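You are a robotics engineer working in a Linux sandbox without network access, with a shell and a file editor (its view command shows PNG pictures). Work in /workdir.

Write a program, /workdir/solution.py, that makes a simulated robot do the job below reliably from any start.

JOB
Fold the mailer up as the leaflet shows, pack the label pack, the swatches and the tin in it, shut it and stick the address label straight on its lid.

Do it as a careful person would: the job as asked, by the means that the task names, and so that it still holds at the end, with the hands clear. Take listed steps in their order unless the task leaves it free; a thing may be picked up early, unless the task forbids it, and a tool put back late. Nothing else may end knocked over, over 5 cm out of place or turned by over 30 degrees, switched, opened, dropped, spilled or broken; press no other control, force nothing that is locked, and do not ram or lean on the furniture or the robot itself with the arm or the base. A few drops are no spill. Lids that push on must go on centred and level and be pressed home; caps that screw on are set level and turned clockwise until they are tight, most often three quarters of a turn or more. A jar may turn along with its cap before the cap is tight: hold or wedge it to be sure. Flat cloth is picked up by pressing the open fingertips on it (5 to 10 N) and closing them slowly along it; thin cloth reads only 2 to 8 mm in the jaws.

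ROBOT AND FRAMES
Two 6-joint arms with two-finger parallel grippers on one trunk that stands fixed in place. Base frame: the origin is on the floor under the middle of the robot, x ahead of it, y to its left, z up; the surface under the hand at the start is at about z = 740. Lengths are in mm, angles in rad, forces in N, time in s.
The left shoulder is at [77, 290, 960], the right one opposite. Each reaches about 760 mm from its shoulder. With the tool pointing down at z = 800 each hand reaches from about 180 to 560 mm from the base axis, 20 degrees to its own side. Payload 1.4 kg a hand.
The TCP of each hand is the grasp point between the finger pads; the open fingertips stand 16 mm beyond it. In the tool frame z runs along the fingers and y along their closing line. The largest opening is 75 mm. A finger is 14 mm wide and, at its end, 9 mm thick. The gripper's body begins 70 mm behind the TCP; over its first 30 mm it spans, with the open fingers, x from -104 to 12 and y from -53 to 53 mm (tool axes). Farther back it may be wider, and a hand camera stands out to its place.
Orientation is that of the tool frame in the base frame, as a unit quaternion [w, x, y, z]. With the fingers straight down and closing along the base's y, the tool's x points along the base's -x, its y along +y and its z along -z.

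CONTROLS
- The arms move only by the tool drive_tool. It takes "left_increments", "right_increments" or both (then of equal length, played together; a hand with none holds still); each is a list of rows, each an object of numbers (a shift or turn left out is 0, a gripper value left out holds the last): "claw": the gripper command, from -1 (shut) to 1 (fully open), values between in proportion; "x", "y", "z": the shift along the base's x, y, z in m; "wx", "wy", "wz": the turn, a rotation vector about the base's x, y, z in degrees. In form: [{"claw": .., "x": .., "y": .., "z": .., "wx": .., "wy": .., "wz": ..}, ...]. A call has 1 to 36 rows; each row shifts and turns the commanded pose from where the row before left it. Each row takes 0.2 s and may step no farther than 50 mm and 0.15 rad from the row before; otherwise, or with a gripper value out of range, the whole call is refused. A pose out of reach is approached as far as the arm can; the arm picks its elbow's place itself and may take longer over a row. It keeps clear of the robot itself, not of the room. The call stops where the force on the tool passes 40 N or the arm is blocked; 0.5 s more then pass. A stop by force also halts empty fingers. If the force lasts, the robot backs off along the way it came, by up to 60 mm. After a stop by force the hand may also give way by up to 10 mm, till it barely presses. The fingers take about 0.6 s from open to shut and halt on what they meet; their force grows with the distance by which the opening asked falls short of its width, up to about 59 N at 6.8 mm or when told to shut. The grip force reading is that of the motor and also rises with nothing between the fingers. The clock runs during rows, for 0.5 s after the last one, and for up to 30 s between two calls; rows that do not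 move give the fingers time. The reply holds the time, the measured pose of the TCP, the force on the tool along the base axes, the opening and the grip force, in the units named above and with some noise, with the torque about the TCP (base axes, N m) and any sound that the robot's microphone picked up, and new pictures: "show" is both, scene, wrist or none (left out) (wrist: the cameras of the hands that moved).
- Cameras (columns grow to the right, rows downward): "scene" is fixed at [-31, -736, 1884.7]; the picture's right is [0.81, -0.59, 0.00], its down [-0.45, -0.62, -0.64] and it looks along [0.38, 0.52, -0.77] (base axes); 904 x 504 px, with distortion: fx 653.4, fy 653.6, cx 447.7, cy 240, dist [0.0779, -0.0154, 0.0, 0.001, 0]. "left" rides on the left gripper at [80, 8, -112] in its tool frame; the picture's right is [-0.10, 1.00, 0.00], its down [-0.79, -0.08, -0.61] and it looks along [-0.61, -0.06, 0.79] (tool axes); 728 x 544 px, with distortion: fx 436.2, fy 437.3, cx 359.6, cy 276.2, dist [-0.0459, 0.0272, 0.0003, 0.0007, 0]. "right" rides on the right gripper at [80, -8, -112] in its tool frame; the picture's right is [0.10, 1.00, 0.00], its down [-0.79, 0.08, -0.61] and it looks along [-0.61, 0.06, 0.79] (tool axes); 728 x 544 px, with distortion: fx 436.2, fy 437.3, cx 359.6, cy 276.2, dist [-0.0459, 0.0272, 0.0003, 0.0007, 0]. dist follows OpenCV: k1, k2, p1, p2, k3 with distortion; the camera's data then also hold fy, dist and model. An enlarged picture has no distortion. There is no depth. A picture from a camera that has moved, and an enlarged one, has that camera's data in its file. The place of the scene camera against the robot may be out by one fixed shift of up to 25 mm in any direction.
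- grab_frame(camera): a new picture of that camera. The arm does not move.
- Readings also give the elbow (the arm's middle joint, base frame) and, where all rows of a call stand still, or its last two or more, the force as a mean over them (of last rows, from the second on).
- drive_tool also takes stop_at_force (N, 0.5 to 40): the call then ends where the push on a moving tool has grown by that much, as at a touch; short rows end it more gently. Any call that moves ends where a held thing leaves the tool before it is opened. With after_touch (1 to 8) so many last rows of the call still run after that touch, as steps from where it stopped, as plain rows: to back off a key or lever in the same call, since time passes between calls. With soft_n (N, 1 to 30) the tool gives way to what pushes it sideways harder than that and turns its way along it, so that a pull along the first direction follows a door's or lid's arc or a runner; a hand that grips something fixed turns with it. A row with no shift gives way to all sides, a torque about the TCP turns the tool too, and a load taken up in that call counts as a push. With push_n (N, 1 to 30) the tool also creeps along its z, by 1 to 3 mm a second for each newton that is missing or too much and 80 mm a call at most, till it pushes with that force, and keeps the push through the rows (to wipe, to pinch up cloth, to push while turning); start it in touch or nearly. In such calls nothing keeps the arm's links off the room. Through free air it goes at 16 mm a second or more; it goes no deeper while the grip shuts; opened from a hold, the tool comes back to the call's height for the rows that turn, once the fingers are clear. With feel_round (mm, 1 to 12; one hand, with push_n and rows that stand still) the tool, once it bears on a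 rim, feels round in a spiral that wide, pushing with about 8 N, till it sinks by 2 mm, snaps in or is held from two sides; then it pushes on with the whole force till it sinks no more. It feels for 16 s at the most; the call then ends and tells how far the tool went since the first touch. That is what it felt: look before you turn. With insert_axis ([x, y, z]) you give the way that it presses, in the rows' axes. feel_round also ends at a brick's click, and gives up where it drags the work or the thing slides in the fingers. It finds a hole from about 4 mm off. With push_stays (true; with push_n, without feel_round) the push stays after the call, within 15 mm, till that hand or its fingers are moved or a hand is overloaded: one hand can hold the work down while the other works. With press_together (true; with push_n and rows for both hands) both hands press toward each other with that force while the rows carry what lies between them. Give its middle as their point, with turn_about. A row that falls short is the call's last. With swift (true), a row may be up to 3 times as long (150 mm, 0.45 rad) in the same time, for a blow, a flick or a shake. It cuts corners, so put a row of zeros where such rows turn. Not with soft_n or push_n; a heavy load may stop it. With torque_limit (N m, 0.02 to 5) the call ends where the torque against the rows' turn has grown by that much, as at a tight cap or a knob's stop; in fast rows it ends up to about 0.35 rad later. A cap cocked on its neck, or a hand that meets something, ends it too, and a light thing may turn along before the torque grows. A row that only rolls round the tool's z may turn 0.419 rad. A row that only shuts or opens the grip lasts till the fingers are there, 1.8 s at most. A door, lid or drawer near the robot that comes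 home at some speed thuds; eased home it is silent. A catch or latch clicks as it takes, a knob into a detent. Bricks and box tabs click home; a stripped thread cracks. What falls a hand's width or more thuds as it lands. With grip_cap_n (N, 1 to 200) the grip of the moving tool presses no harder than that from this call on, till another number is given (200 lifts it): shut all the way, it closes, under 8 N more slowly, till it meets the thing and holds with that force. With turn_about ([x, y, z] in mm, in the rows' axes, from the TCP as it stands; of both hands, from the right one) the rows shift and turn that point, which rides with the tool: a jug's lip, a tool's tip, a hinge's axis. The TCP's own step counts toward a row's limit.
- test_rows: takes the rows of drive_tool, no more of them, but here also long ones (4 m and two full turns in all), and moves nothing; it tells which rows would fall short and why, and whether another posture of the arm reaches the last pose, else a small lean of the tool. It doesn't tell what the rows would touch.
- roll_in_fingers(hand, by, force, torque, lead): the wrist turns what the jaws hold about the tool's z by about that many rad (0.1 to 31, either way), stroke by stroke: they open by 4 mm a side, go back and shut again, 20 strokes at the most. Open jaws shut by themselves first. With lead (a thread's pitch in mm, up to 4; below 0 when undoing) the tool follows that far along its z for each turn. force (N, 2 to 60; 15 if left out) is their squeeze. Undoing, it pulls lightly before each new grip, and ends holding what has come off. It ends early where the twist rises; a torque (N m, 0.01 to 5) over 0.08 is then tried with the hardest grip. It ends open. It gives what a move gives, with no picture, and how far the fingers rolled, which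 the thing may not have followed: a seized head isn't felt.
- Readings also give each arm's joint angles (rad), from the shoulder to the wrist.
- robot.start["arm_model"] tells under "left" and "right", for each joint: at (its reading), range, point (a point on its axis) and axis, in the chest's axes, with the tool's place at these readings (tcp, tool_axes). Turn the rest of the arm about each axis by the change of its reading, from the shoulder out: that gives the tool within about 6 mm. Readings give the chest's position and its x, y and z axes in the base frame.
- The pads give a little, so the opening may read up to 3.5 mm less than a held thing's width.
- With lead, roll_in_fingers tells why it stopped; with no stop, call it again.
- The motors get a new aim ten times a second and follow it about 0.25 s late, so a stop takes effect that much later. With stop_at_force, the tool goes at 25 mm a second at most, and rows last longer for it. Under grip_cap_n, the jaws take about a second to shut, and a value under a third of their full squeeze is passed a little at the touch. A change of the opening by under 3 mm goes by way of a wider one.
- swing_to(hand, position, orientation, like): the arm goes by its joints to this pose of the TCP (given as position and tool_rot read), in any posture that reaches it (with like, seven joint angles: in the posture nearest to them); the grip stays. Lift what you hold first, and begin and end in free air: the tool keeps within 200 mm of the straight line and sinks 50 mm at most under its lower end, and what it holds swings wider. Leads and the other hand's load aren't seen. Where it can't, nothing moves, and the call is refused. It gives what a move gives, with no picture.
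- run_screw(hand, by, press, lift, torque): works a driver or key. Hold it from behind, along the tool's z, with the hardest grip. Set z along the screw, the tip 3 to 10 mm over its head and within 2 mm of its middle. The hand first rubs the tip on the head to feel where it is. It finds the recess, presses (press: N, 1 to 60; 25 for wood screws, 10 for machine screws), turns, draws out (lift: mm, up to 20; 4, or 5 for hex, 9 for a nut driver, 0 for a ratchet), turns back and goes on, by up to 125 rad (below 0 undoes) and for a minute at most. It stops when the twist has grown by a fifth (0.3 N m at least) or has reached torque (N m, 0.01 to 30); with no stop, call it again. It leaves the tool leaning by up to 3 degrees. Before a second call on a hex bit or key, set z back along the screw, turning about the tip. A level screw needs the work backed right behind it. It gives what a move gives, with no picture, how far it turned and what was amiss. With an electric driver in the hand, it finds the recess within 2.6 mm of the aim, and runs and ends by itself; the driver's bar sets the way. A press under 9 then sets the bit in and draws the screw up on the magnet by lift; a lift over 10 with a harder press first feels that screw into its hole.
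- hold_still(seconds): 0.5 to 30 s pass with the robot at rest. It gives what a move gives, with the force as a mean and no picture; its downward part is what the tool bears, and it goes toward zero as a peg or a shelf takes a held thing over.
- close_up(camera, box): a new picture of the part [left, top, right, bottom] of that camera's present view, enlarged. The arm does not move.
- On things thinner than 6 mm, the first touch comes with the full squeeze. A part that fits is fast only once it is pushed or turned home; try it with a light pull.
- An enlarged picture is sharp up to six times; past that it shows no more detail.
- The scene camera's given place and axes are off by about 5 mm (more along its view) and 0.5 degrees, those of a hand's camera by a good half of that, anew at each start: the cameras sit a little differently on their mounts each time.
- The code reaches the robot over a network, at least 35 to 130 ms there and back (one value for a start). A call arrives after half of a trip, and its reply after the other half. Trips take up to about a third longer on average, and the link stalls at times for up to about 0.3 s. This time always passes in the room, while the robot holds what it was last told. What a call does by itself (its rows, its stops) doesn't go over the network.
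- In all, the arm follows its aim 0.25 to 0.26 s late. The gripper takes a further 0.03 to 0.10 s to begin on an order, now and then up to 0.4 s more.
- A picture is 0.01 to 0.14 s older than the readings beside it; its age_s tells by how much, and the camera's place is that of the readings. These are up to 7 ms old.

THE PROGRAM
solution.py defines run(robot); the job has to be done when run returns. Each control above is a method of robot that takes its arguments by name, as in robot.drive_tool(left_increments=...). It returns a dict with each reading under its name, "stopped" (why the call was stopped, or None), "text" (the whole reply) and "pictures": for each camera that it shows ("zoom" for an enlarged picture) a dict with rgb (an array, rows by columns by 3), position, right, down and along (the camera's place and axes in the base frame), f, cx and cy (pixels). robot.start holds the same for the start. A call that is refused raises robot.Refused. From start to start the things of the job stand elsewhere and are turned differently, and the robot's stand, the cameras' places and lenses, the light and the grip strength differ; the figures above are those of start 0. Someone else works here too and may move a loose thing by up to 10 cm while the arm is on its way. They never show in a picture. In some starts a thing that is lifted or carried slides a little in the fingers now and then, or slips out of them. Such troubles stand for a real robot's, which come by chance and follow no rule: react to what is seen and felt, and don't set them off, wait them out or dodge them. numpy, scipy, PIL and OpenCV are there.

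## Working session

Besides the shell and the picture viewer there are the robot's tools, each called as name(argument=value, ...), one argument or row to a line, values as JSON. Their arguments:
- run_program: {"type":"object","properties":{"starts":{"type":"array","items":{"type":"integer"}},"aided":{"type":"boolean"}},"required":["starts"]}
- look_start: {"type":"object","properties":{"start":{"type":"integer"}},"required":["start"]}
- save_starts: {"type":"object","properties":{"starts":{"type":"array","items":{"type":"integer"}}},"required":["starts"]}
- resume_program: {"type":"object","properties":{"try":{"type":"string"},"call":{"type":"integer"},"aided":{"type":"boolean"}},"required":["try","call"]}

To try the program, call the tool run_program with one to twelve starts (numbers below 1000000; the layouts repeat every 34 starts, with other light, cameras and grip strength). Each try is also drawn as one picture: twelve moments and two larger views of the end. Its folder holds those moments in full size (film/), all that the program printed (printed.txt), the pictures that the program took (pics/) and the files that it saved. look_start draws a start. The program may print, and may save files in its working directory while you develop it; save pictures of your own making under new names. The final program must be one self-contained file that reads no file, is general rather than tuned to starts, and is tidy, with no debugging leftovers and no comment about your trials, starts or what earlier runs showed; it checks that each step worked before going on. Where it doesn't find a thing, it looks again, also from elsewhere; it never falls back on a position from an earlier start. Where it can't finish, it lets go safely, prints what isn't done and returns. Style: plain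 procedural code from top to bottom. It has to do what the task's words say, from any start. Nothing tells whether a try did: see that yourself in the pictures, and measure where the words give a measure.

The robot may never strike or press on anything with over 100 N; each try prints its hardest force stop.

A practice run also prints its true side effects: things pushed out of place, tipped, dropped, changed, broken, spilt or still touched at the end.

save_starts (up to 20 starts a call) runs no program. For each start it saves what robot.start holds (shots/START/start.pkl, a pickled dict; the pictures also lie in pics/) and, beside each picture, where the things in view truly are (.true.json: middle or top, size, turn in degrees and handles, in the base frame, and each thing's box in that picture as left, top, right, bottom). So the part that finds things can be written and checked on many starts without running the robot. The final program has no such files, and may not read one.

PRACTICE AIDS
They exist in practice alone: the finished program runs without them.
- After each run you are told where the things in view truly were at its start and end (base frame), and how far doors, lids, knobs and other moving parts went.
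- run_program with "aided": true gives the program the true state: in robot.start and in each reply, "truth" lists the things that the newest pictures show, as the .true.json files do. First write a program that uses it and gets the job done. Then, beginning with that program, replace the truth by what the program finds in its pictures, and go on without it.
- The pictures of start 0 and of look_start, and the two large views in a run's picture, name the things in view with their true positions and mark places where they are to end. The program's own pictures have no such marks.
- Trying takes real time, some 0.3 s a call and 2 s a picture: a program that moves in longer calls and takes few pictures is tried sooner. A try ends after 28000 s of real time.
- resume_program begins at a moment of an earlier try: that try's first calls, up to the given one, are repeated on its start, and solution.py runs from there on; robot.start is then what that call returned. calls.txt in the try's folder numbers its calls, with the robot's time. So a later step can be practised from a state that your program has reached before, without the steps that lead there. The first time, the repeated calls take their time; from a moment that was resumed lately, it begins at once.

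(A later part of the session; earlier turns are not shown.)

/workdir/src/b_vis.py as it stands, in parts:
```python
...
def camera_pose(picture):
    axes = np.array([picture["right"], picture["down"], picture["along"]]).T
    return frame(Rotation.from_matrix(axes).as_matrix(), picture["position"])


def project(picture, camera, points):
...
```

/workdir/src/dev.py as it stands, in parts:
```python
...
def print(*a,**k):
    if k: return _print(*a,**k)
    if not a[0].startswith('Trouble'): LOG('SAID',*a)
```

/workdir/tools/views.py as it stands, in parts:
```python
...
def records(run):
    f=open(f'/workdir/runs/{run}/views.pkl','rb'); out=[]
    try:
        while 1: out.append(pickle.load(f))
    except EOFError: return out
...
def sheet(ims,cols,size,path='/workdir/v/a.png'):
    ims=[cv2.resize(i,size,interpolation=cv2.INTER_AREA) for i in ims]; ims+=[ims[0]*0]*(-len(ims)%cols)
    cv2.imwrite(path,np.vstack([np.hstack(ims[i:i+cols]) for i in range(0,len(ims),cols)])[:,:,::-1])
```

```bash
cd /workdir; for r in runs/09[135]_start*; do echo "$(basename $r) $(grep -h 'depth' $r/log.txt | awk '{print $4}' | tr '\n' ' ') | $(grep -h -oE 'lid:[-0-9!]+ tuck:[0-9!]+' $r/log.txt | head -1) | $(grep -h -oE 'lid:[-0-9!]+ w-:[0-9!]+ w\+:[0-9!]+' $r/log.txt | head -2 | tr '\n' '|') $(grep -hE '\] (34|20) ' $r/log.txt | sed -E 's/.*\] (34|20) .*err(\[[^]]*\]).* w([0-9]+).* L.([0-9-]+) T.([0-9]+).*/\1 \2 w\3 L\4 T\5/' | tr '\n' '|' | tr -s ' ')"; done | cut -c1-260; ls runs/095_start68/pics | tail -30 | tr '\n' ' '
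```

```text
091_start15  | lid:-3 tuck:80 |  [358 651s] 34 l:tip[-97.3 73.7 44.3] err[-2.3 -5.7 -1.9] F[0.3 0.9 7.8] w2 F=83 B=32 lfe=91 lbe=90 lI=21 rfe~93 rbe=90 rI~21 box=[374, -28, 741],-92,t0|34 [ 1. -0.9 2.1] w30 L63 T104|20 [ 0.8 1.8 -0.9] w30 L77 T98|
091_start22  | lid:-1 tuck:93 | lid:-4 w-:33 w+:34|lid:44 w-:89 w+:89| [371 646s] 34 l:tip[-99.6 72.6 38.9] err[-4.6 -6.8 -7.4] F[1. 2.5 5.4] w2 F=88 B=33 lfe=90 lbe=90 lI=20 rfe~91 rbe=90 rI~17 rW~1 box=[378, -4, 741],-91,t0|34 [0.7 1.2 2.6] w33 L60 T109|20 [
091_start30  |  |  
091_start4  | lid:-4 tuck:80 | lid:-6 w-:37 w+:38|lid:41 w-:85 w+:90| [370 669s] 34 l:tip[-97.1 70.3 42.7] err[-2.1 -9.1 -3.5] F[0.5 1.3 7.8] w2 F=87 B=32 lfe=91 lbe=90 lP=1 lI=22 rfe~89 rbe=90 rI~27 rW~1 box=[348, 65, 741],-98,t0|34 [ 1.6 -3.7 1.9] w30 L63 T1
093_start11 22.4  | lid:-4 tuck:88 | lid:-4 w-:34 w+:31|lid:45 w-:90 w+:89| [369 662s] 34 l:tip[-98.1 72.3 42.6] err[-3.1 -7.5 -4.2] F[1. 2.1 6.8] w2 F=87 B=32 lfe=91 lbe=89 lP=1 lI=19 rfe~90 rbe=90 rP~1 rI~23 box=[407, -19, 741],-93,t0|34 [ 3.3 -2.3 1.5] w26 
093_start16 22.0  | lid:-3 tuck:87 | lid:-4 w-:31 w+:33|lid:42 w-:86 w+:88| [379 742s] 34 l:tip[-98.4 72.1 43.7] err[-3.4 -7.2 -2.6] F[0.2 0.5 7.9] w2 F=87 B=32 lfe=93 lbe=90 lP=1 lI=23 rfe~93 rbe=91 rP~1 rI~22 box=[374, 18, 741],-93,t0|34 [ 1.6 -2.1 1.3] w26 
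093_start20 23.3  | lid:-4 tuck:88 | lid:-3 w-:33 w+:34|lid:42 w-:90 w+:89| [420 786s] 34 l:tip[-95.8 73.9 45.8] err[-0.8 -5.5 -0.5] F[ 0.2 1.4 10.3] w2 F=88 B=32 lfe=90 lbe=90 lP=1 lI=22 rfe~91 rbe=89 rI~27 box=[388, 72, 741],-100,t0|34 [ 1.8 -0.7 2. ] w26 L6
093_start30 29.5  | lid:-4 tuck:91 | lid:-4 w-:36 w+:39|lid:37 w-:85 w+:88| [410 739s] 34 l:tip[-97.8 64.7 36.8] err[ -2.8 -14.7 -9.4] F[-0.4 1.5 6.4] w2 F=86 B=30 lfe=92 lbe=90 lI=22 rfe~89 rbe=90 rI~19 box=[368, 81, 741],-101,t0|34 [ 2.5 -3. 0.5] w26 L62 T11
093_start35 44.2 28.9  | lid:-4 tuck:13 | lid:-6 w-:28!36 w+:36|lid:42 w-:88 w+:88| [377 690s] 34 l:tip[-97.5 70.7 44.9] err[-2.5 -8.6 -1.4] F[0.7 0.5 9.8] w2 F=87 B=32 lfe=93 lbe=90 lI=22 rfe~91 rbe=90 rI~22 box=[379, -30, 741],-93,t0|34 [-0. -0.3 1.6] w29 L6
093_start40 24.0  | lid:-4 tuck:87 | lid:-2 w-:33 w+:34|lid:43 w-:87 w+:87| [344 633s] 34 l:tip[-97.1 73.9 45.1] err[-2.1 -5.4 -1.1] F[0.5 1.3 7.6] w2 F=83 B=32 lfe=91 lbe=89 lP=1 lI=22 rfe~92 rbe=90 rI~21 box=[388, -8, 741],-90,t0|34 [ 1. -1.2 1.5] w26 L63 T1
093_start44 28.1  | lid:-3 tuck:89 | lid:-4 w-:34 w+:38|lid:44 w-:89 w+:89| [390 723s] 34 l:tip[-97.8 71.5 44.6] err[-2.8 -8. -1.8] F[0.9 0.4 7.6] w2 F=83 B=33 lfe=93 lbe=89 lI=22 rfe~93 rbe=90 rP~1 rI~22 box=[362, -26, 741],-93,t0|34 [ 1.4 -1.9 2. ] w26 L62 T
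093_start9 26.7  | lid:-4 tuck:85 | lid:-3 w-:33 w+:34|lid:41 w-:87 w+:87| [336 619s] 34 l:tip[-96.7 72. 44.6] err[-1.7 -7.4 -1.7] F[-0.4 1. 9.4] w2 F=87 B=31 lfe=90 lbe=90 lI=23 rfe~90 rbe=89 rI~20 box=[380, 28, 741],-95,t0|34 [1.1 0.2 2.4] w26 L61 T117|20 [ 
095_start68 30.9  | lid:-3 tuck:101 | lid:-4 w-:33 w+:37|lid:26 w-:84 w+:82| [332 622s] 34 l:tip[-96.2 73.7 44.2] err[-1.2 -5.7 -2.1] F[-0.1 1. 7.8] w2 F=86 B=32 lfe=93 lbe=90 lP=1 lI=21 rfe~91 rbe=90 rP~1 rI~21 box=[371, -8, 741],-96,t0|34 [-2.9 22.2 20.5] w3
095_start71 25.2  | lid:-4 tuck:89 | lid:-4 w-:33 w+:34|lid:41 w-:88 w+:87| [344 664s] 34 l:tip[-99.2 70.8 42.3] err[-4.2 -8.5 -3.9] F[0.6 1.8 7.5] w2 F=87 B=32 lfe=92 lbe=90 lI=22 rfe~90 rbe=90 rI~22 box=[373, -23, 741],-88,t0|34 [ 2.2 -1.8 0.8] w25 L64 T116|
095_start73 23.3  | lid:-4 tuck:90 | lid:-4 w-:33 w+:38|lid:39 w-:85 w+:84| [376 695s] 34 l:tip[-96.4 72.9 43.5] err[-1.4 -6.5 -2.8] F[0.7 0.8 7.8] w2 F=87 B=33 lfe=91 lbe=90 lI=21 rfe~91 rbe=92 rI~21 box=[372, 55, 741],-91,t0|34 [ 0.9 -0.8 2.1] w29 L61 T120|2
095_start75  |  |  
095_start76 41.9  | lid:-5 tuck:21! |  [387 758s] 34 l:tip[-98.1 73.4 42.4] err[-3.1 -6. -3.9] F[0.6 0.2 8.4] w2 F=86 B=33 lfe=91 lbe=90 lI=20 rfe~93 rbe=91 rI~35 box=[362, -67, 741],-99,t0|34 [ 2.2 -1.1 2.6] w29 L59 T119|20 [ 2.2 4.7 -0.1] w26 L72 T140|
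095_start81 28.8  | lid:-3 tuck:85 | lid:-3 w-:27!34 w+:37|lid:41 w-:87 w+:90| [356 652s] 34 l:tip[-96.8 70.5 42.9] err[-1.8 -8.9 -3.4] F[0.9 0.7 9.3] w2 F=86 B=31 lfe=93 lbe=89 lI=17 rfe~90 rbe=90 rI~20 box=[365, 40, 741],-93,t0|34 [1.3 0.4 2.5] w26 L62 T115|
095_start82 24.0  | lid:-3 tuck:85 | lid:-4 w-:33 w+:33|lid:42 w-:86 w+:89| [308 613s] 34 l:tip[-96.2 74.4 46.1] err[-1.2 -5. -0.2] F[-0.1 1.2 9.1] w2 F=84 B=32 lfe=91 lbe=89 lP=1 lI=19 rfe~92 rbe=91 rI~19 box=[387, -6, 741],-92,t0|34 [ 1.8 -4.4 1.2] w26 L64 T
095_start85 29.3  | lid:-4 tuck:86 | lid:-4 w-:33 w+:33|lid:38 w-:87 w+:90| [338 623s] 34 l:tip[-97.8 71.9 43.6] err[-2.8 -7.5 -2.7] F[1.5 1.6 7.8] w2 F=82 B=32 lfe=91 lbe=90 lI=19 rfe~91 rbe=90 rI~19 box=[391, -12, 741],-92,t0|34 [ 1.8 -5.3 -0. ] w26 L62 T105
644_scene.json 644_scene.png 646_scene.json 646_scene.png 649_scene.json 649_scene.png 651_scene.json 651_scene.png 659_left.json 659_left.png 660_right.json 660_right.png 670_left.json 670_left.png 671_right.json 671_right.png 681_left.json 681_left.png 682_right.json 682_right.png 688_left.json 688_left.png 689_right.json 689_right.png 694_left.json 694_left.png 695_right.json 695_right.png 698_scene.json 698_scene.png 
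```

```bash
cd /workdir; for r in runs/095_start{68,71,73,82,85} runs/093_start30; do echo $r; awk '/clamp  l:/{f=1;c=0} f{print; c++} c>5{exit}' $r/log.txt | sed -E 's/ F~89.*//; s/ F[=~][0-9]+ B.*//' | cut -c1-190; done; cat > /tmp/t2.py <<'E'
exec(open('/workdir/tools/views.py').read())
R=records('095_start68'); R=[r for r in R if 560<=r['n']<=620]
print([(r['n'],r['name']) for r in R])
sheet([cv2.imdecode(r['png'],1) for r in R][:6],2,(728,544))
E
python3 -W ignore /tmp/t2.py
```

```text
runs/095_start68
[576 976s] clamp  l:tip[-91.5  50.7 139.6] err[ 0.1  0.1 -3.7] F[-9.  -3.   2.1] w27 r:tip[ 91.5  48.4 140.5] err[-0.1 -2.2 -2.9] F[10.6 -4.2  3.1] w27
[578 978s] 98  l:tip[-90.5  24.7 131.2] err[ 1.1 -4.2 -4.7] F[-8.2  3.1  0.9] w27 r:tip[ 90.4  23.1 131.4] err[-1.1 -5.8 -4.5] F[9.1 3.3 1.3] w27
[580 980s] 114  l:tip[-90.6   6.9 122.7] err[ 0.9 -3.3  0.3] F[-8.8  1.8  1.4] w27 r:tip[ 89.5   5.1 123.2] err[-2.1 -5.   0.8] F[10.4  2.5  2.2] w27
[582 982s] 130  l:tip[-90.5  -5.3 109.6] err[ 0.9 -1.5  5.3] F[-9.1  1.6  0.9] w27 r:tip[ 88.9  -6.8 110.3] err[-2.6 -2.9  6. ] F[ 9.8  1.1 -0.2] w27
[584 983s] 146  l:tip[-91.3 -10.2  87.3] err[0.1 1.5 5.3] F[-11.7  -0.3   3. ] w28 r:tip[ 86.  -10.2  88.4] err[-5.4  1.5  6.4] F[11.7 -0.   3.6] w27
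[589 991s] ==> (376,5,-94) sh0.82 lid:26 w-:84 w+:82
runs/095_start71
[581 1020s] clamp  l:tip[-93.4  45.1 138.3] err[-1.8 -3.9 -4.9] F[-7.  -2.2  1.9] w27 r:tip[ 92.4  45.7 137.8] err[ 0.8 -3.2 -5.4] F[ 7.3 -3.2  0.7] w27
[583 1022s] 98  l:tip[-91.6  25.7 133.7] err[ 0.  -1.8 -1.9] F[-9.4  3.4  2.7] w27 r:tip[ 91.1  26.3 134.1] err[-0.4 -1.2 -1.4] F[9.  3.1 2.5] w27
[585 1024s] 114  l:tip[-91.6   8.4 125.2] err[-0.1 -0.8  3.1] F[-9.3  2.1  2.1] w27 r:tip[ 91.    8.8 126. ] err[-0.5 -0.3  3.9] F[10.2  1.1  3.9] w27
[587 1026s] 130  l:tip[-90.3  -2.5 114.2] err[ 1.2  2.1 10.1] F[-12.5   0.5   4.1] w27 r:tip[ 89.7  -2.1 114.6] err[-1.8  2.5 10.4] F[11.3  0.6  3.5] w27
[589 1028s] 146  l:tip[-88.9 -18.5  81.7] err[ 2.5 -6.1 -0.3] F[-9.1 -0.4  4.7] w27 r:tip[ 88.7 -10.3  86.2] err[-2.7  2.1  4.2] F[9.4 0.7 5.1] w27
[594 1035s] ==> (374,3,-91) sh0.80 lid:41 w-:88 w+:87
runs/095_start73
[606 1032s] clamp  l:tip[-90.6  49.1 139.8] err[ 1.  -0.9 -3.5] F[-12.4  -3.3   5. ] w27 r:tip[ 92.   46.4 140.1] err[ 0.4 -3.6 -3.2] F[11.3 -3.5  4.2] w26
[608 1034s] 98  l:tip[-90.1  30.6 135.3] err[ 1.5  2.2 -0.5] F[-9.4  2.3  3.2] w27 r:tip[ 90.5  28.1 134.7] err[-1.1 -0.2 -1.1] F[9.7 3.7 1.9] w26
[610 1036s] 114  l:tip[-89.9  12.6 127.5] err[1.6 2.8 5.2] F[-9.3  2.1  2.5] w27 r:tip[ 90.8  10.3 126.3] err[-0.7  0.5  4. ] F[9.5 2.2 1.8] w27
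[612 1038s] 130  l:tip[-89.3   0.5 116.5] err[ 2.2  4.6 12.3] F[-11.4  -0.1   3.8] w27 r:tip[ 89.8  -0.8 114.7] err[-1.7  3.3 10.4] F[11.8  0.9  2.9] w27
[614 1039s] 146  l:tip[-89.5  -7.   87.4] err[1.9 5.  5.4] F[-10.   -1.1   5.6] w27 r:tip[ 89.7 -14.4  81.5] err[-1.6 -2.4 -0.5] F[10.3 -0.3  5.5] w27
[619 1047s] ==> (376,5,-90) sh0.77 lid:39 w-:85 w+:84
runs/095_start82
[538 969s] clamp  l:tip[-90.4  47.2 139.9] err[ 1.2 -2.6 -3.3] F[-8.1 -3.6  2. ] w27 r:tip[ 90.   46.9 139.8] err[-1.6 -2.8 -3.4] F[ 7.9 -4.6  1.5] w27
[540 971s] 98  l:tip[-90.1  27.2 135. ] err[ 1.5 -1.1 -0.6] F[-8.1  3.4  1.6] w27 r:tip[ 89.   26.3 135.2] err[-2.5 -2.  -0.4] F[8.3 3.  1.2] w27
[542 973s] 114  l:tip[-89.5   9.8 127.3] err[ 2.  -0.   5.2] F[-10.3   1.9   4. ] w27 r:tip[ 89.1   9.4 126.6] err[-2.4 -0.5  4.5] F[9.7 2.8 2.7] w27
[544 975s] 130  l:tip[-88.9  -1.  116.1] err[ 2.5  2.9 12. ] F[-10.3   0.    4.6] w27 r:tip[ 88.4  -1.6 115.3] err[-3.1  2.3 11.2] F[9.9 0.3 3.5] w27
[546 976s] 146  l:tip[-89.6  -8.4  87.1] err[1.8 3.3 5.2] F[-9.6 -1.2  3.4] w27 r:tip[ 87.3 -18.5  82.3] err[-4.1 -6.8  0.3] F[ 9.7 -1.   3.4] w27
[551 984s] ==> (374,0,-90) sh0.77 lid:42 w-:86 w+:89
runs/095_start85
[607 1011s] clamp  l:tip[-87.9  47.4 140.1] err[ 3.7 -2.8 -3.1] F[-6.3 -3.4  1.6] w27 r:tip[ 89.   46.8 138.2] err[-2.6 -3.4 -5. ] F[ 7.5 -4.3  1.6] w27
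[609 1012s] 98  l:tip[-87.7  24.9 134.7] err[ 3.8 -3.6 -1. ] F[-7.6  2.2  0.7] w27 r:tip[ 88.3  25.3 132.9] err[-3.3 -3.2 -2.7] F[6.6 2.8 2.1] w27
[611 1014s] 114  l:tip[-87.7   8.6 126.4] err[ 3.8 -1.5  4.1] F[-8.4  1.9  2.3] w27 r:tip[ 88.5   9.2 124.6] err[-3.  -0.8  2.4] F[8.4 1.4 2. ] w27
[613 1016s] 130  l:tip[-87.3  -3.4 114.2] err[ 4.2  0.4 10. ] F[-8.9  0.6  2.5] w27 r:tip[ 88.1  -3.2 112.8] err[-3.4  0.6  8.6] F[9.2 0.9 1.8] w27
[615 1018s] 146  l:tip[-87.3 -13.7  83.9] err[ 4.1 -2.   2. ] F[-8.8  0.1  3.1] w27 r:tip[ 87.9 -13.2  83.2] err[-3.5 -1.6  1.3] F[ 7.7 -0.3  2.6] w27
[620 1025s] ==> (375,-1,-92) sh0.71 lid:38 w-:87 w+:90
runs/093_start30
[636 1057s] clamp  l:tip[-92.9  49.8 138. ] err[-1.3 -1.4 -5.4] F[-8.6 -3.9  2. ] w27 r:tip[ 91.2  49.7 141.6] err[-0.4 -1.5 -1.7] F[ 7.9 -2.   1.1] w27
[638 1058s] 97  l:tip[-91.3  28.9 133.5] err[ 0.3 -0.5 -2.4] F[-8.5  2.9  1.7] w27 r:tip[ 90.6  28.9 136.4] err[-0.9 -0.5  0.4] F[9.2 2.7 2.6] w27
[640 1060s] 114  l:tip[-91.4  10.8 124.5] err[0.2 0.1 2. ] F[-9.4  1.4  2.9] w27 r:tip[ 90.6  10.  127.4] err[-0.9 -0.6  4.9] F[8.3 1.5 2.9] w27
[642 1062s] 130  l:tip[-90.4  -0.5 112.4] err[1.1 2.9 8. ] F[-12.2   0.5   4.7] w27 r:tip[ 89.8  -0.8 114.9] err[-1.7  2.7 10.5] F[11.3  0.1  4.2] w27
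[644 1063s] 146  l:tip[-86.2 -15.8  83.1] err[ 5.2 -4.4  1.2] F[-8.9  0.1  2.2] w28 r:tip[89.8 -5.6 86.8] err[-1.6  5.8  4.9] F[ 9.7 -0.7  3.6] w27
[649 1070s] ==> (366,3,-90) sh0.75 lid:37 w-:85 w+:88
[(565, 'left'), (566, 'right'), (588, 'left'), (589, 'right'), (616, 'left'), (617, 'right')]
```

View /workdir/v/a.png

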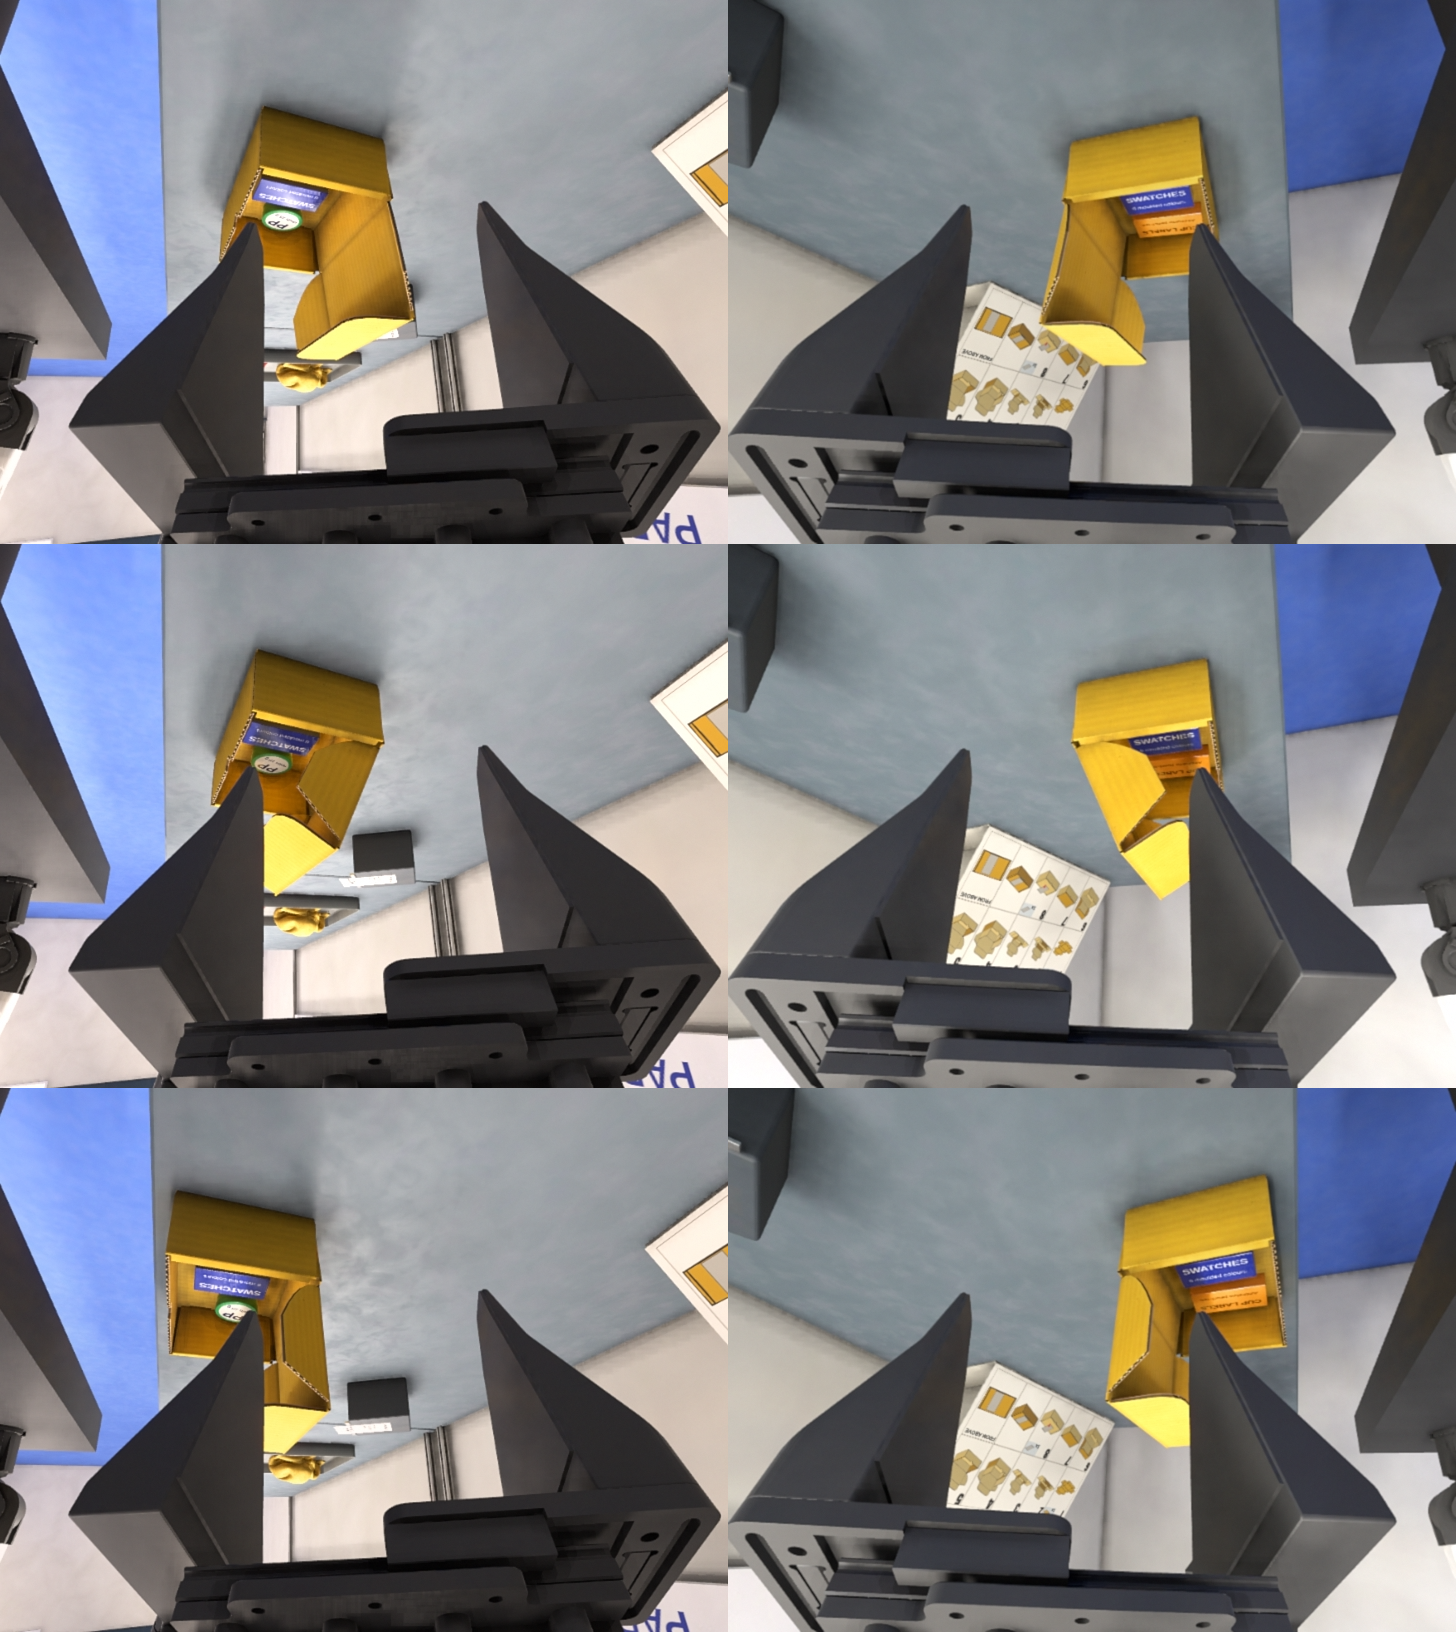

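```bash
cd /workdir; for r in runs/095_start{68,71,73,82,85,81,76} runs/093_start{30,9,44}; do echo $r; awk '/\] in  l:.*r:tip/{f=1;c=0} f{print; c++} c>5{exit}' $r/log.txt | sed -E 's/^\[[0-9]+ [0-9]+s\] ([a-z0-9]+) .* F[=~][0-9]+ (B.[0-9]+) (L.[0-9-]+) (T.[0-9]+).* (lO.[0-9]+) (lP.[0-9]+) .*(lW.[0-9]+).* (rO.[0-9]+) (rP.[0-9]+).*(rW.[0-9]+) box=(.*)/\1 \2 \3 \7/' | tr '\n' '|' | cut -c1-250; echo;  awk '/\] in  l:.*r:tip/{f=1;c=0} f{print; c++} c>5{exit}' $r/log.txt | grep -oE 'rW.[0-9]+ box=.*' | tr '\n' '|'; echo; done; sed -n 1,59p src/b_card.py
```

```text
runs/095_start68
in B~84 L=-2 lW=88|clamp B~84 L=-1 lW=89|98 B~84 L=13 lW=90|114 B~84 L~13 lW=91|130 B~84 L~13 lW=91|146 B~84 L~13 lW=91|

rW=85 box=[375, -2, 742],-95,t0|rW=90 box=[375, -3, 741],-95,t0|rW=90 box=[370, -3, 741],-95,t0|rW=92 box=[370, -3, 741],-95,t0|rW=92 box=[372, -3, 741],-95,t0|rW=92 box=[377, -1, 741],-94,t0|
runs/095_start71
in B~84 L=-3 lW=84|clamp B~84 L=-2 lW=87|98 B~84 L=11 lW=88|114 B~84 L~11 lW=89|130 B~84 L~11 lW=90|146 B~84 L~11 lW=88|

rW=85 box=[390, 4, 742],-91,t1|rW=87 box=[388, 4, 741],-91,t0|rW=89 box=[387, 3, 741],-91,t0|rW=89 box=[387, 3, 741],-91,t0|rW=91 box=[387, 3, 741],-91,t0|rW=96 box=[392, 1, 741],-91,t0|
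runs/095_start73
in B~84 L=-2 lW=86|clamp B~84 L=-1 lW=94|98 B~84 L=12 lW=95|114 B~84 L~12 lW=95|130 B~84 L~12 lW=96|146 B~84 L~12 lW=96|

rW=84 box=[369, 8, 742],-91,t0|rW=87 box=[367, 9, 741],-91,t0|rW=88 box=[367, 9, 741],-91,t0|rW=89 box=[367, 9, 741],-91,t0|rW=90 box=[368, 9, 741],-91,t0|rW=88 box=[378, 9, 741],-91,t0|
runs/095_start82
in B~84 L=-2 lW=86|clamp B~84 L=-1 lW=94|98 B~84 L=11 lW=94|114 B~84 L~11 lW=95|130 B~84 L~11 lW=96|146 B~84 L~11 lW=96|

rW=85 box=[383, 3, 742],-89,t0|rW=87 box=[380, 4, 741],-88,t0|rW=89 box=[379, 5, 741],-88,t0|rW=89 box=[379, 5, 741],-88,t0|rW=90 box=[380, 5, 741],-89,t0|rW=88 box=[386, 6, 741],-90,t0|
runs/095_start85
in B~84 L=-1 lW=88|[607 1011s] clamp  l:tip[-87.9  47.4 140.1] err[ 3.7 -2.8 -3.1] F[-6.3 -3.4  1.6] w27 r:tip[ 89.   46.8 138.2] err[-2.6 -3.4 -5. ] F[ 7.5 -4.3  1.6] w27 F~88 B~84 T=76 lfe~90 lbe=90 lO~90 lP=83 lI~96 lW=95 rfe~90 rbe=90 rO=90 rP=83

rW=85 box=[385, 0, 742],-91,t0|rW=94 box=[382, 0, 741],-91,t0|rW=94 box=[380, 0, 741],-91,t0|rW=95 box=[380, 0, 741],-91,t0|rW=95 box=[381, 0, 742],-92,t0|rW=94 box=[388, 0, 741],-92,t0|
runs/095_start81
in B~84 L=-2 lW=86|clamp B~84 L=-2 lW=88|99 B~84 L=12 lW=90|114 B~84 L~12 lW=90|130 B~84 L~12 lW=90|146 B~84 L~12 lW=88|

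rW=84 box=[383, -3, 742],-93,t0|rW=92 box=[384, -4, 742],-93,t0|rW=92 box=[384, -4, 741],-93,t0|rW=92 box=[384, -4, 741],-93,t0|rW=93 box=[384, -4, 742],-93,t0|rW=95 box=[392, -6, 741],-91,t0|
runs/095_start76
in B~84 L=-5 lW=84|clamp B~84 L=-4 lW=87|98 B~84 L=9 lW=88|114 B~84 L~9 lW=89|130 B~84 L~9 lW=90|146 B~84 L~9 lW=88|

rW=83 box=[383, 5, 742],-92,t1|rW=85 box=[382, 5, 742],-92,t0|rW=87 box=[382, 5, 741],-92,t0|rW=87 box=[382, 5, 741],-92,t0|rW=88 box=[382, 5, 742],-92,t0|rW=88 box=[393, 4, 741],-91,t0|
runs/093_start30
in B~84 L=-2 lW=84|clamp B~84 L=-2 lW=87|97 B~84 L=12 lW=88|114 B~84 L~12 lW=88|130 B~84 L~12 lW=89|146 B~84 L~12 lW=88|

rW=84 box=[377, 5, 742],-91,t0|rW=87 box=[377, 5, 741],-91,t0|rW=88 box=[375, 4, 741],-91,t0|rW=89 box=[375, 4, 741],-91,t0|rW=90 box=[376, 4, 742],-90,t0|rW=97 box=[382, 0, 741],-89,t0|
runs/093_start9
in B~84 L=-2 lW=85|clamp B~84 L=-3 lW=87|99 B~84 L=10 lW=89|115 B~84 L~10 lW=89|130 B~84 L~10 lW=90|146 B~84 L~10 lW=89|

rW=83 box=[383, -3, 743],-91,t1|rW=85 box=[383, -2, 742],-91,t0|rW=86 box=[383, -2, 741],-91,t0|rW=87 box=[383, -2, 741],-91,t0|rW=88 box=[383, -2, 742],-91,t0|rW=88 box=[395, -1, 741],-91,t0|
runs/093_start44
in B~84 L=-4 lW=86|clamp B~84 L=-3 lW=88|98 B~84 L=11 lW=89|114 B~84 L~11 lW=89|130 B~84 L~11 lW=90|146 B~84 L~11 lW=88|

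rW=84 box=[386, 1, 743],-92,t1|rW=85 box=[383, 2, 741],-92,t0|rW=87 box=[383, 2, 741],-92,t0|rW=88 box=[383, 2, 741],-92,t0|rW=89 box=[384, 2, 742],-92,t0|rW=88 box=[392, 2, 741],-92,t0|
# ---------------------------------------------------------------- the mailer

def mirrored(half):
    return half + [(-x, y) for x, y in half[::-1]]


def make_panels():
    """Each panel's parent, the way it points when flat, its crease's distance and its outline.
    The mailer's x runs along its long side and its y toward the lid."""
    panels = {
        "base": (None, Y, 0, mirrored([(98.3, -59), (98.3, 59)])),
        "front": ("base", -Y, 59, mirrored([(0.1, -110.8), (5, -112.2), (9, -116.2), (11, -121.6),
                                            (95, -121.6), (95, -59)])),
        "back": ("base", Y, 59, mirrored([(95, 59), (95, 122)])),
        "lid": ("back", Y, 122, mirrored([(87.3, 122), (87.3, 236.4)])),
        "tuck": ("lid", Y, 236.4, mirrored([(82.2, 236.4), (82.2, 271.3), (80.5, 278.3), (75.5, 286.3),
                                            (68, 290.8), (60, 292.6)]))}
    ear = [(95, 62.2), (145.4, 62.2), (149.3, 66), (149.3, 103.7), (124.6, 117.5), (95, 119.8)]
    wing = [(87.3, 124.6), (95, 125.6), (104, 129.6), (114, 136.7), (122, 146.2), (132, 159.3),
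            (140.4, 172.6), (140.4, 210.6), (87.3, 229.4)]
    inner = [(168.1, -55.8), (228.2, -53), (228.2, -42), (231, -40), (231, -22), (228.2, -20)]
    for side in (-1, 1):
        for name, parent, crease, outline in (
                ("front ear", "front", 95, [(x, -y) for x, y in ear[::-1]]),
                ("back ear", "back", 95, ear),
                ("wing", "lid", 87.3, wing),
                ("outer", "base", 98.3, [(98.3, -59), (103, -60.2), (161.3, -60.2), (161.3, 60.2),
                                         (103, 60.2), (98.3, 59)]),
                ("top", ("outer", side), 161.3, [(161.3, -56), (168.1, -55.8), (168.1, 55.8), (161.3, 56)]),
                ("inner", ("top", side), 168.1, inner + [(x, -y) for x, y in inner[::-1]])):
            panels[name, side] = (parent, side * X, crease, [(side * x, y) for x, y in outline[::side]])
    return {name: SimpleNamespace(parent=parent, out=out, crease=crease, outline=np.array(outline, float))
            for name, (parent, out, crease, outline) in panels.items()}


PANELS = make_panels()
MIDDLE = 25 * Y


def fold_of(name, angle):
    panel = PANELS[name]
    return turn((panel.out[1], -panel.out[0], 0), angle, panel.out * panel.crease + Z * CARD / 2)


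def panel_pose(name, angles):
    """How a panel has moved from where it lay in the flat blank, for these angles of the creases."""
    if name == "base":
        return np.eye(4)
    return panel_pose(PANELS[name].parent, angles) @ fold_of(name, angles.get(name, 0))


def course(start, goal, bulge=0.0, count=7):
    """The mailer's poses while it turns about its middle, which goes round by `bulge` toward the robot."""
    first, last = carry(start, MIDDLE), carry(goal, MIDDLE)
    turn_by = wrap(yaw_of(goal) - yaw_of(start))
    return [flat(*(first + (last - first) * part - bulge * np.sin(np.pi * part) * X)[:2],
                 yaw_of(start) + turn_by * part) @ shift(*-MIDDLE) for part in np.linspace(0, 1, count)]
```

```bash
cd /workdir; python3 - <<'E'
import glob,json,os,cv2,numpy as np,re
ims=[]
for run in ('095_start68','095_start71','095_start82'):
    # picture numbers follow the order of calls with pictures
    calls=[l.split() for l in open(f'runs/{run}/calls.txt')]
    fs=sorted(glob.glob(f'runs/{run}/pics/*_scene.png'))
    log=open(f'runs/{run}/log.txt').read()
    t=[float(x) for x in re.findall(r'\[\d+ (\d+)s\] (?:clamp|9[789]|11[45]|130|146)  l:tip[^\n]*r:tip',log)][-5:]
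    print(run,t,len(fs), list(json.load(open(fs[-1][:-3]+'json')).keys()))
    print([os.path.basename(f)[:4] for f in fs[-32:]])
E
```

```text
095_start68 [976.0, 978.0, 980.0, 982.0, 983.0] 48 ['position', 'right', 'down', 'along', 'f', 'cx', 'cy', 'fy', 'dist', 'model', 'age_s']
['410_', '416_', '420_', '436_', '438_', '443_', '445_', '448_', '452_', '481_', '517_', '547_', '563_', '565_', '567_', '569_', '575_', '602_', '604_', '617_', '619_', '621_', '623_', '625_', '627_', '639_', '641_', '644_', '646_', '649_', '651_', '698_']
095_start71 [1020.0, 1022.0, 1024.0, 1026.0, 1028.0] 46 ['position', 'right', 'down', 'along', 'f', 'cx', 'cy', 'fy', 'dist', 'model', 'age_s']
['407_', '422_', '428_', '431_', '435_', '451_', '456_', '459_', '463_', '500_', '527_', '551_', '569_', '571_', '573_', '575_', '581_', '606_', '608_', '620_', '622_', '624_', '626_', '628_', '630_', '641_', '643_', '645_', '647_', '679_', '700_', '768_']
095_start82 [969.0, 971.0, 973.0, 975.0, 976.0] 45 ['position', 'right', 'down', 'along', 'f', 'cx', 'cy', 'fy', 'dist', 'model', 'age_s']
['372_', '387_', '393_', '396_', '400_', '414_', '416_', '419_', '423_', '465_', '490_', '517_', '534_', '536_', '538_', '540_', '543_', '567_', '569_', '579_', '581_', '583_', '585_', '587_', '589_', '600_', '602_', '604_', '606_', '641_', '663_', '731_']
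```

```bash
cd /workdir; cat > /tmp/t3.py <<'E'
exec(open('/workdir/tools/views.py').read())
import json
ims=[]
for run,ns in (('095_start68',(619,623,625,627)),('095_start71',(622,626,628,630)),('095_start82',(581,585,587,589))):
    for n in ns:
        f=f'/workdir/runs/{run}/pics/{n}_scene'; p=json.load(open(f+'.json')); im=cv2.imread(f+'.png')[:,:,::-1]
        uv=project(p,camera_pose(p),np.array([385,0,830.])).astype(int)
        ims.append(cv2.resize(im[uv[1]-50:uv[1]+50,uv[0]-65:uv[0]+65],None,fx=4,fy=4,interpolation=cv2.INTER_CUBIC))
sheet(ims,4,(420,323))
E
python3 -W ignore /tmp/t3.py
```

```text
(no output)
```

View /workdir/v/a.png

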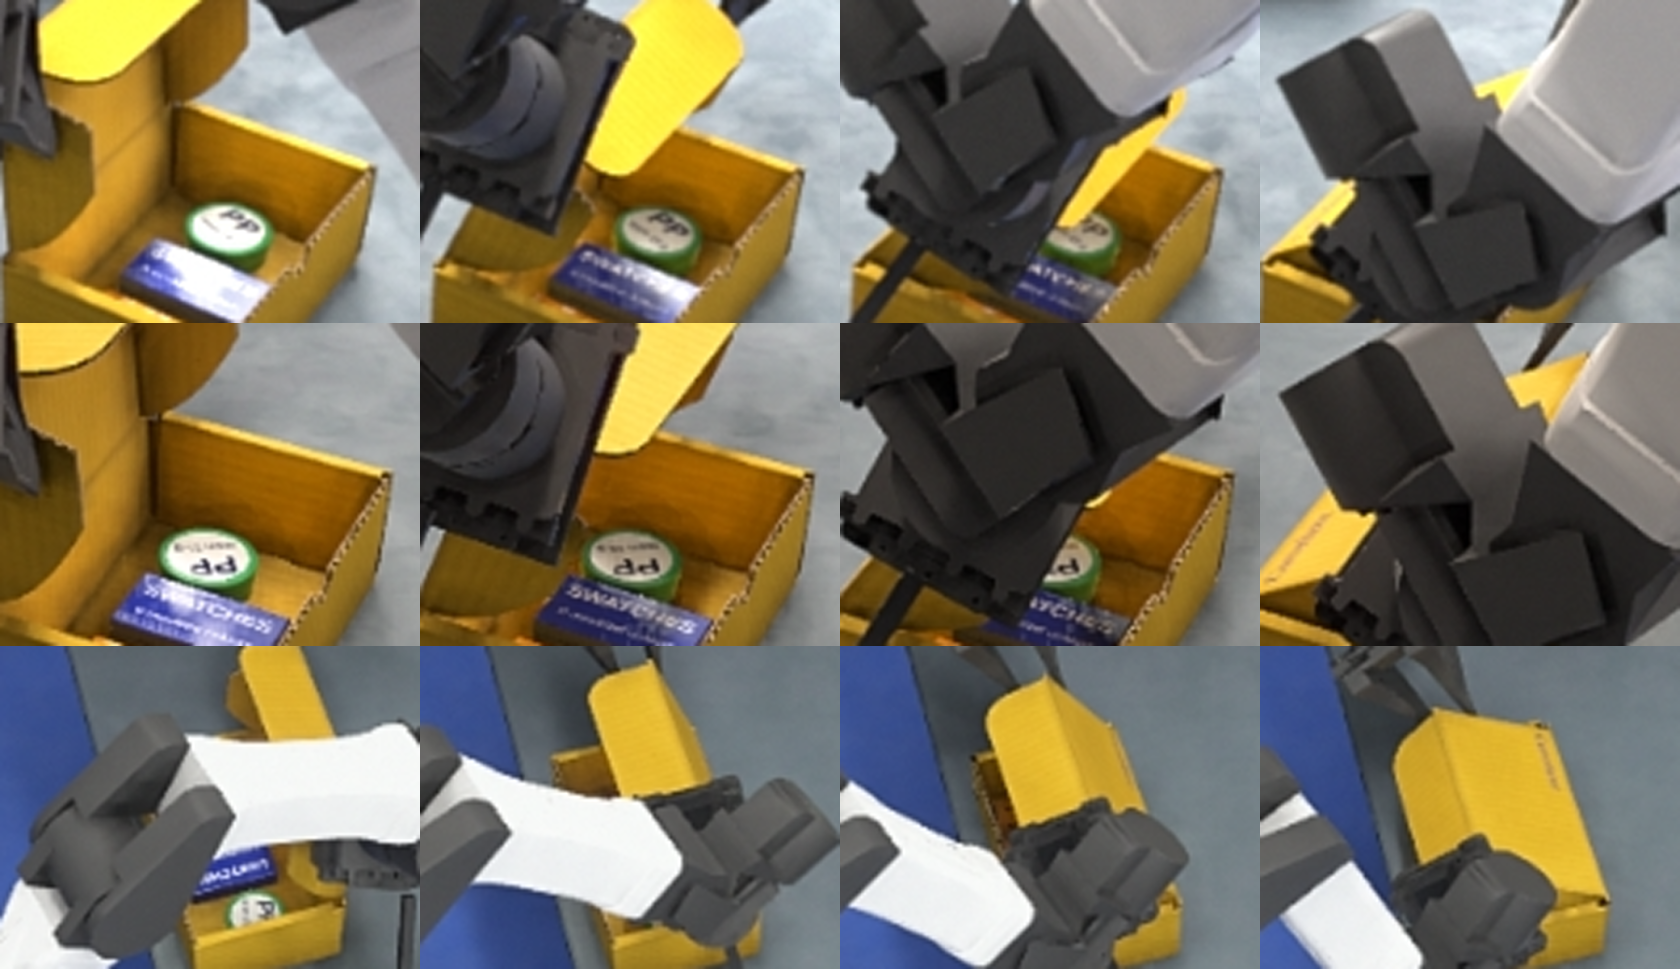

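```bash
cd /workdir; grep -n -A14 "def lower_wings" src_ctx13a/e_lid.py | head -5; python3 -W ignore tools/rc.py 095_start68 583 600 | cut -c1-170;  python3 -W ignore tools/rc.py 095_start71 588 604 | cut -c1-170
```

```text
42:def lower_wings(job, end=146):
43-    """One fingertip of each hand folds a wing in till the other bears on its crease. The hands
44-    then draw the lid down between them, till the side walls hold the wings."""
45-    def way(*values):
46-        return wing_way(job, *values)
583 l tip[-91 -10  87] push[ 9  1 -2] F[-12   0   3] w27.6  r tip[ 86 -10  88] push[-9  1 -2] F[12  0  4] w27.3
585 l tip[-138  -13  131] push[0 0 0] F[ 1  0 -2] w26.7  r tip[137 -13 131] push[0 0 0] F[-1  2 -2] w26.9
586 l tip[-274  -56  212] push[0 0 0] F[ 0 -2 -2] w74.8  r tip[283 -30 210] push[0 0 0] F[-1  0 -1] w74.8
587 l tip[-276  -62  211] push[0 0 0] F[ 0 -1 -1] w74.8  r tip[284 -36 210] push[0 0 0] F[ 0  0 -2] w74.8
590 l tip[-277  -61  213] push[0 0 0] F[ 0  0 -1] w74.8  r tip[135  12 203] push[0 0 0] F[ 1 -4 -2] w55.9
591 l tip[-277  -61  213] push[0 0 0] F[ 1  0 -2] w74.8  r tip[  8   2 161] push[0 0 0] F[-2  3  0] w55.9
592 l tip[-277  -61  213] push[0 0 0] F[ 1  0 -1] w74.8  r tip[  4   8 160] push[0 0 0] F[ 1 -2 -1] w55.9
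593 l tip[-277  -61  213] push[0 0 0] F[ 0  0 -1] w74.8  r tip[  5   7 155] push[0 0 0] F[ 1 -3  0] w55.9
594 l tip[-277  -61  214] push[0 0 0] F[0 0 0] w74.8  r tip[  7   4 156] push[0 0 0] F[ 1 -3  0] w55.9
595 l tip[-277  -61  214] push[0 0 0] F[ 0  1 -1] w74.8  r tip[  3  -7 132] push[ 0  1 -2] F[-1  3  6] w29.6
597 l tip[-277  -61  214] push[0 0 0] F[ 0  1 -2] w74.8  r tip[ -2 -14 111] push[ 0  1 -3] F[1 3 7] w24.7
599 l tip[-278  -60  215] push[0 0 0] F[ 0  1 -1] w74.8  r tip[ 10  -4 146] push[0 0 0] F[ 2 -5 -2] w56.2
600 l tip[-278  -60  215] push[0 0 0] F[0 1 0] w74.8  r tip[  8 -20 117] push[ 0  1 -2] F[0 2 3] w53.7
588 l tip[-89 -18  82] push[ 9  1 -2] F[-9  0  5] w27.3  r tip[ 89 -10  86] push[-9  1 -2] F[9 1 5] w27.4
590 l tip[-138  -11  132] push[0 0 0] F[ 1 -1 -1] w27.1  r tip[137 -11 132] push[0 0 0] F[-2  0  0] w27.5
591 l tip[-273  -45  214] push[0 0 0] F[ 0  0 -1] w74.8  r tip[284 -36 212] push[0 0 0] F[ 0 -1 -1] w74.6
592 l tip[-275  -51  213] push[0 0 0] F[ 0  1 -1] w74.8  r tip[285 -43 211] push[0 0 0] F[ 0  1 -1] w74.6
595 l tip[-275  -50  214] push[0 0 0] F[ 0 -1 -1] w74.8  r tip[138 -11 188] push[0 0 0] F[ 1 -3 -1] w56.0
596 l tip[-276  -50  214] push[0 0 0] F[ 0  1 -1] w74.8  r tip[ 10 -14 141] push[0 0 0] F[-1  0  0] w56.0
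597 l tip[-276  -50  214] push[0 0 0] F[ 0  1 -1] w74.8  r tip[  6 -10 143] push[0 0 0] F[-2  3  1] w56.0
598 l tip[-276  -50  214] push[0 0 0] F[ 0  2 -1] w74.8  r tip[  7 -10 142] push[0 0 0] F[-2  2  0] w56.0
599 l tip[-276  -50  215] push[0 0 0] F[0 1 0] w74.8  r tip[ 10 -28 112] push[ 0  1 -2] F[-2  2  3] w24.7
601 l tip[-276  -50  215] push[0 0 0] F[0 1 0] w74.8  r tip[ 10 -36  90] push[ 0  1 -3] F[ 1 -1  4] w26.3
603 l tip[-276  -50  215] push[0 0 0] F[ 0  1 -1] w74.8  r tip[ 11 -46  66] push[ 0  1 -4] F[ 1 -2  3] w54.2
```

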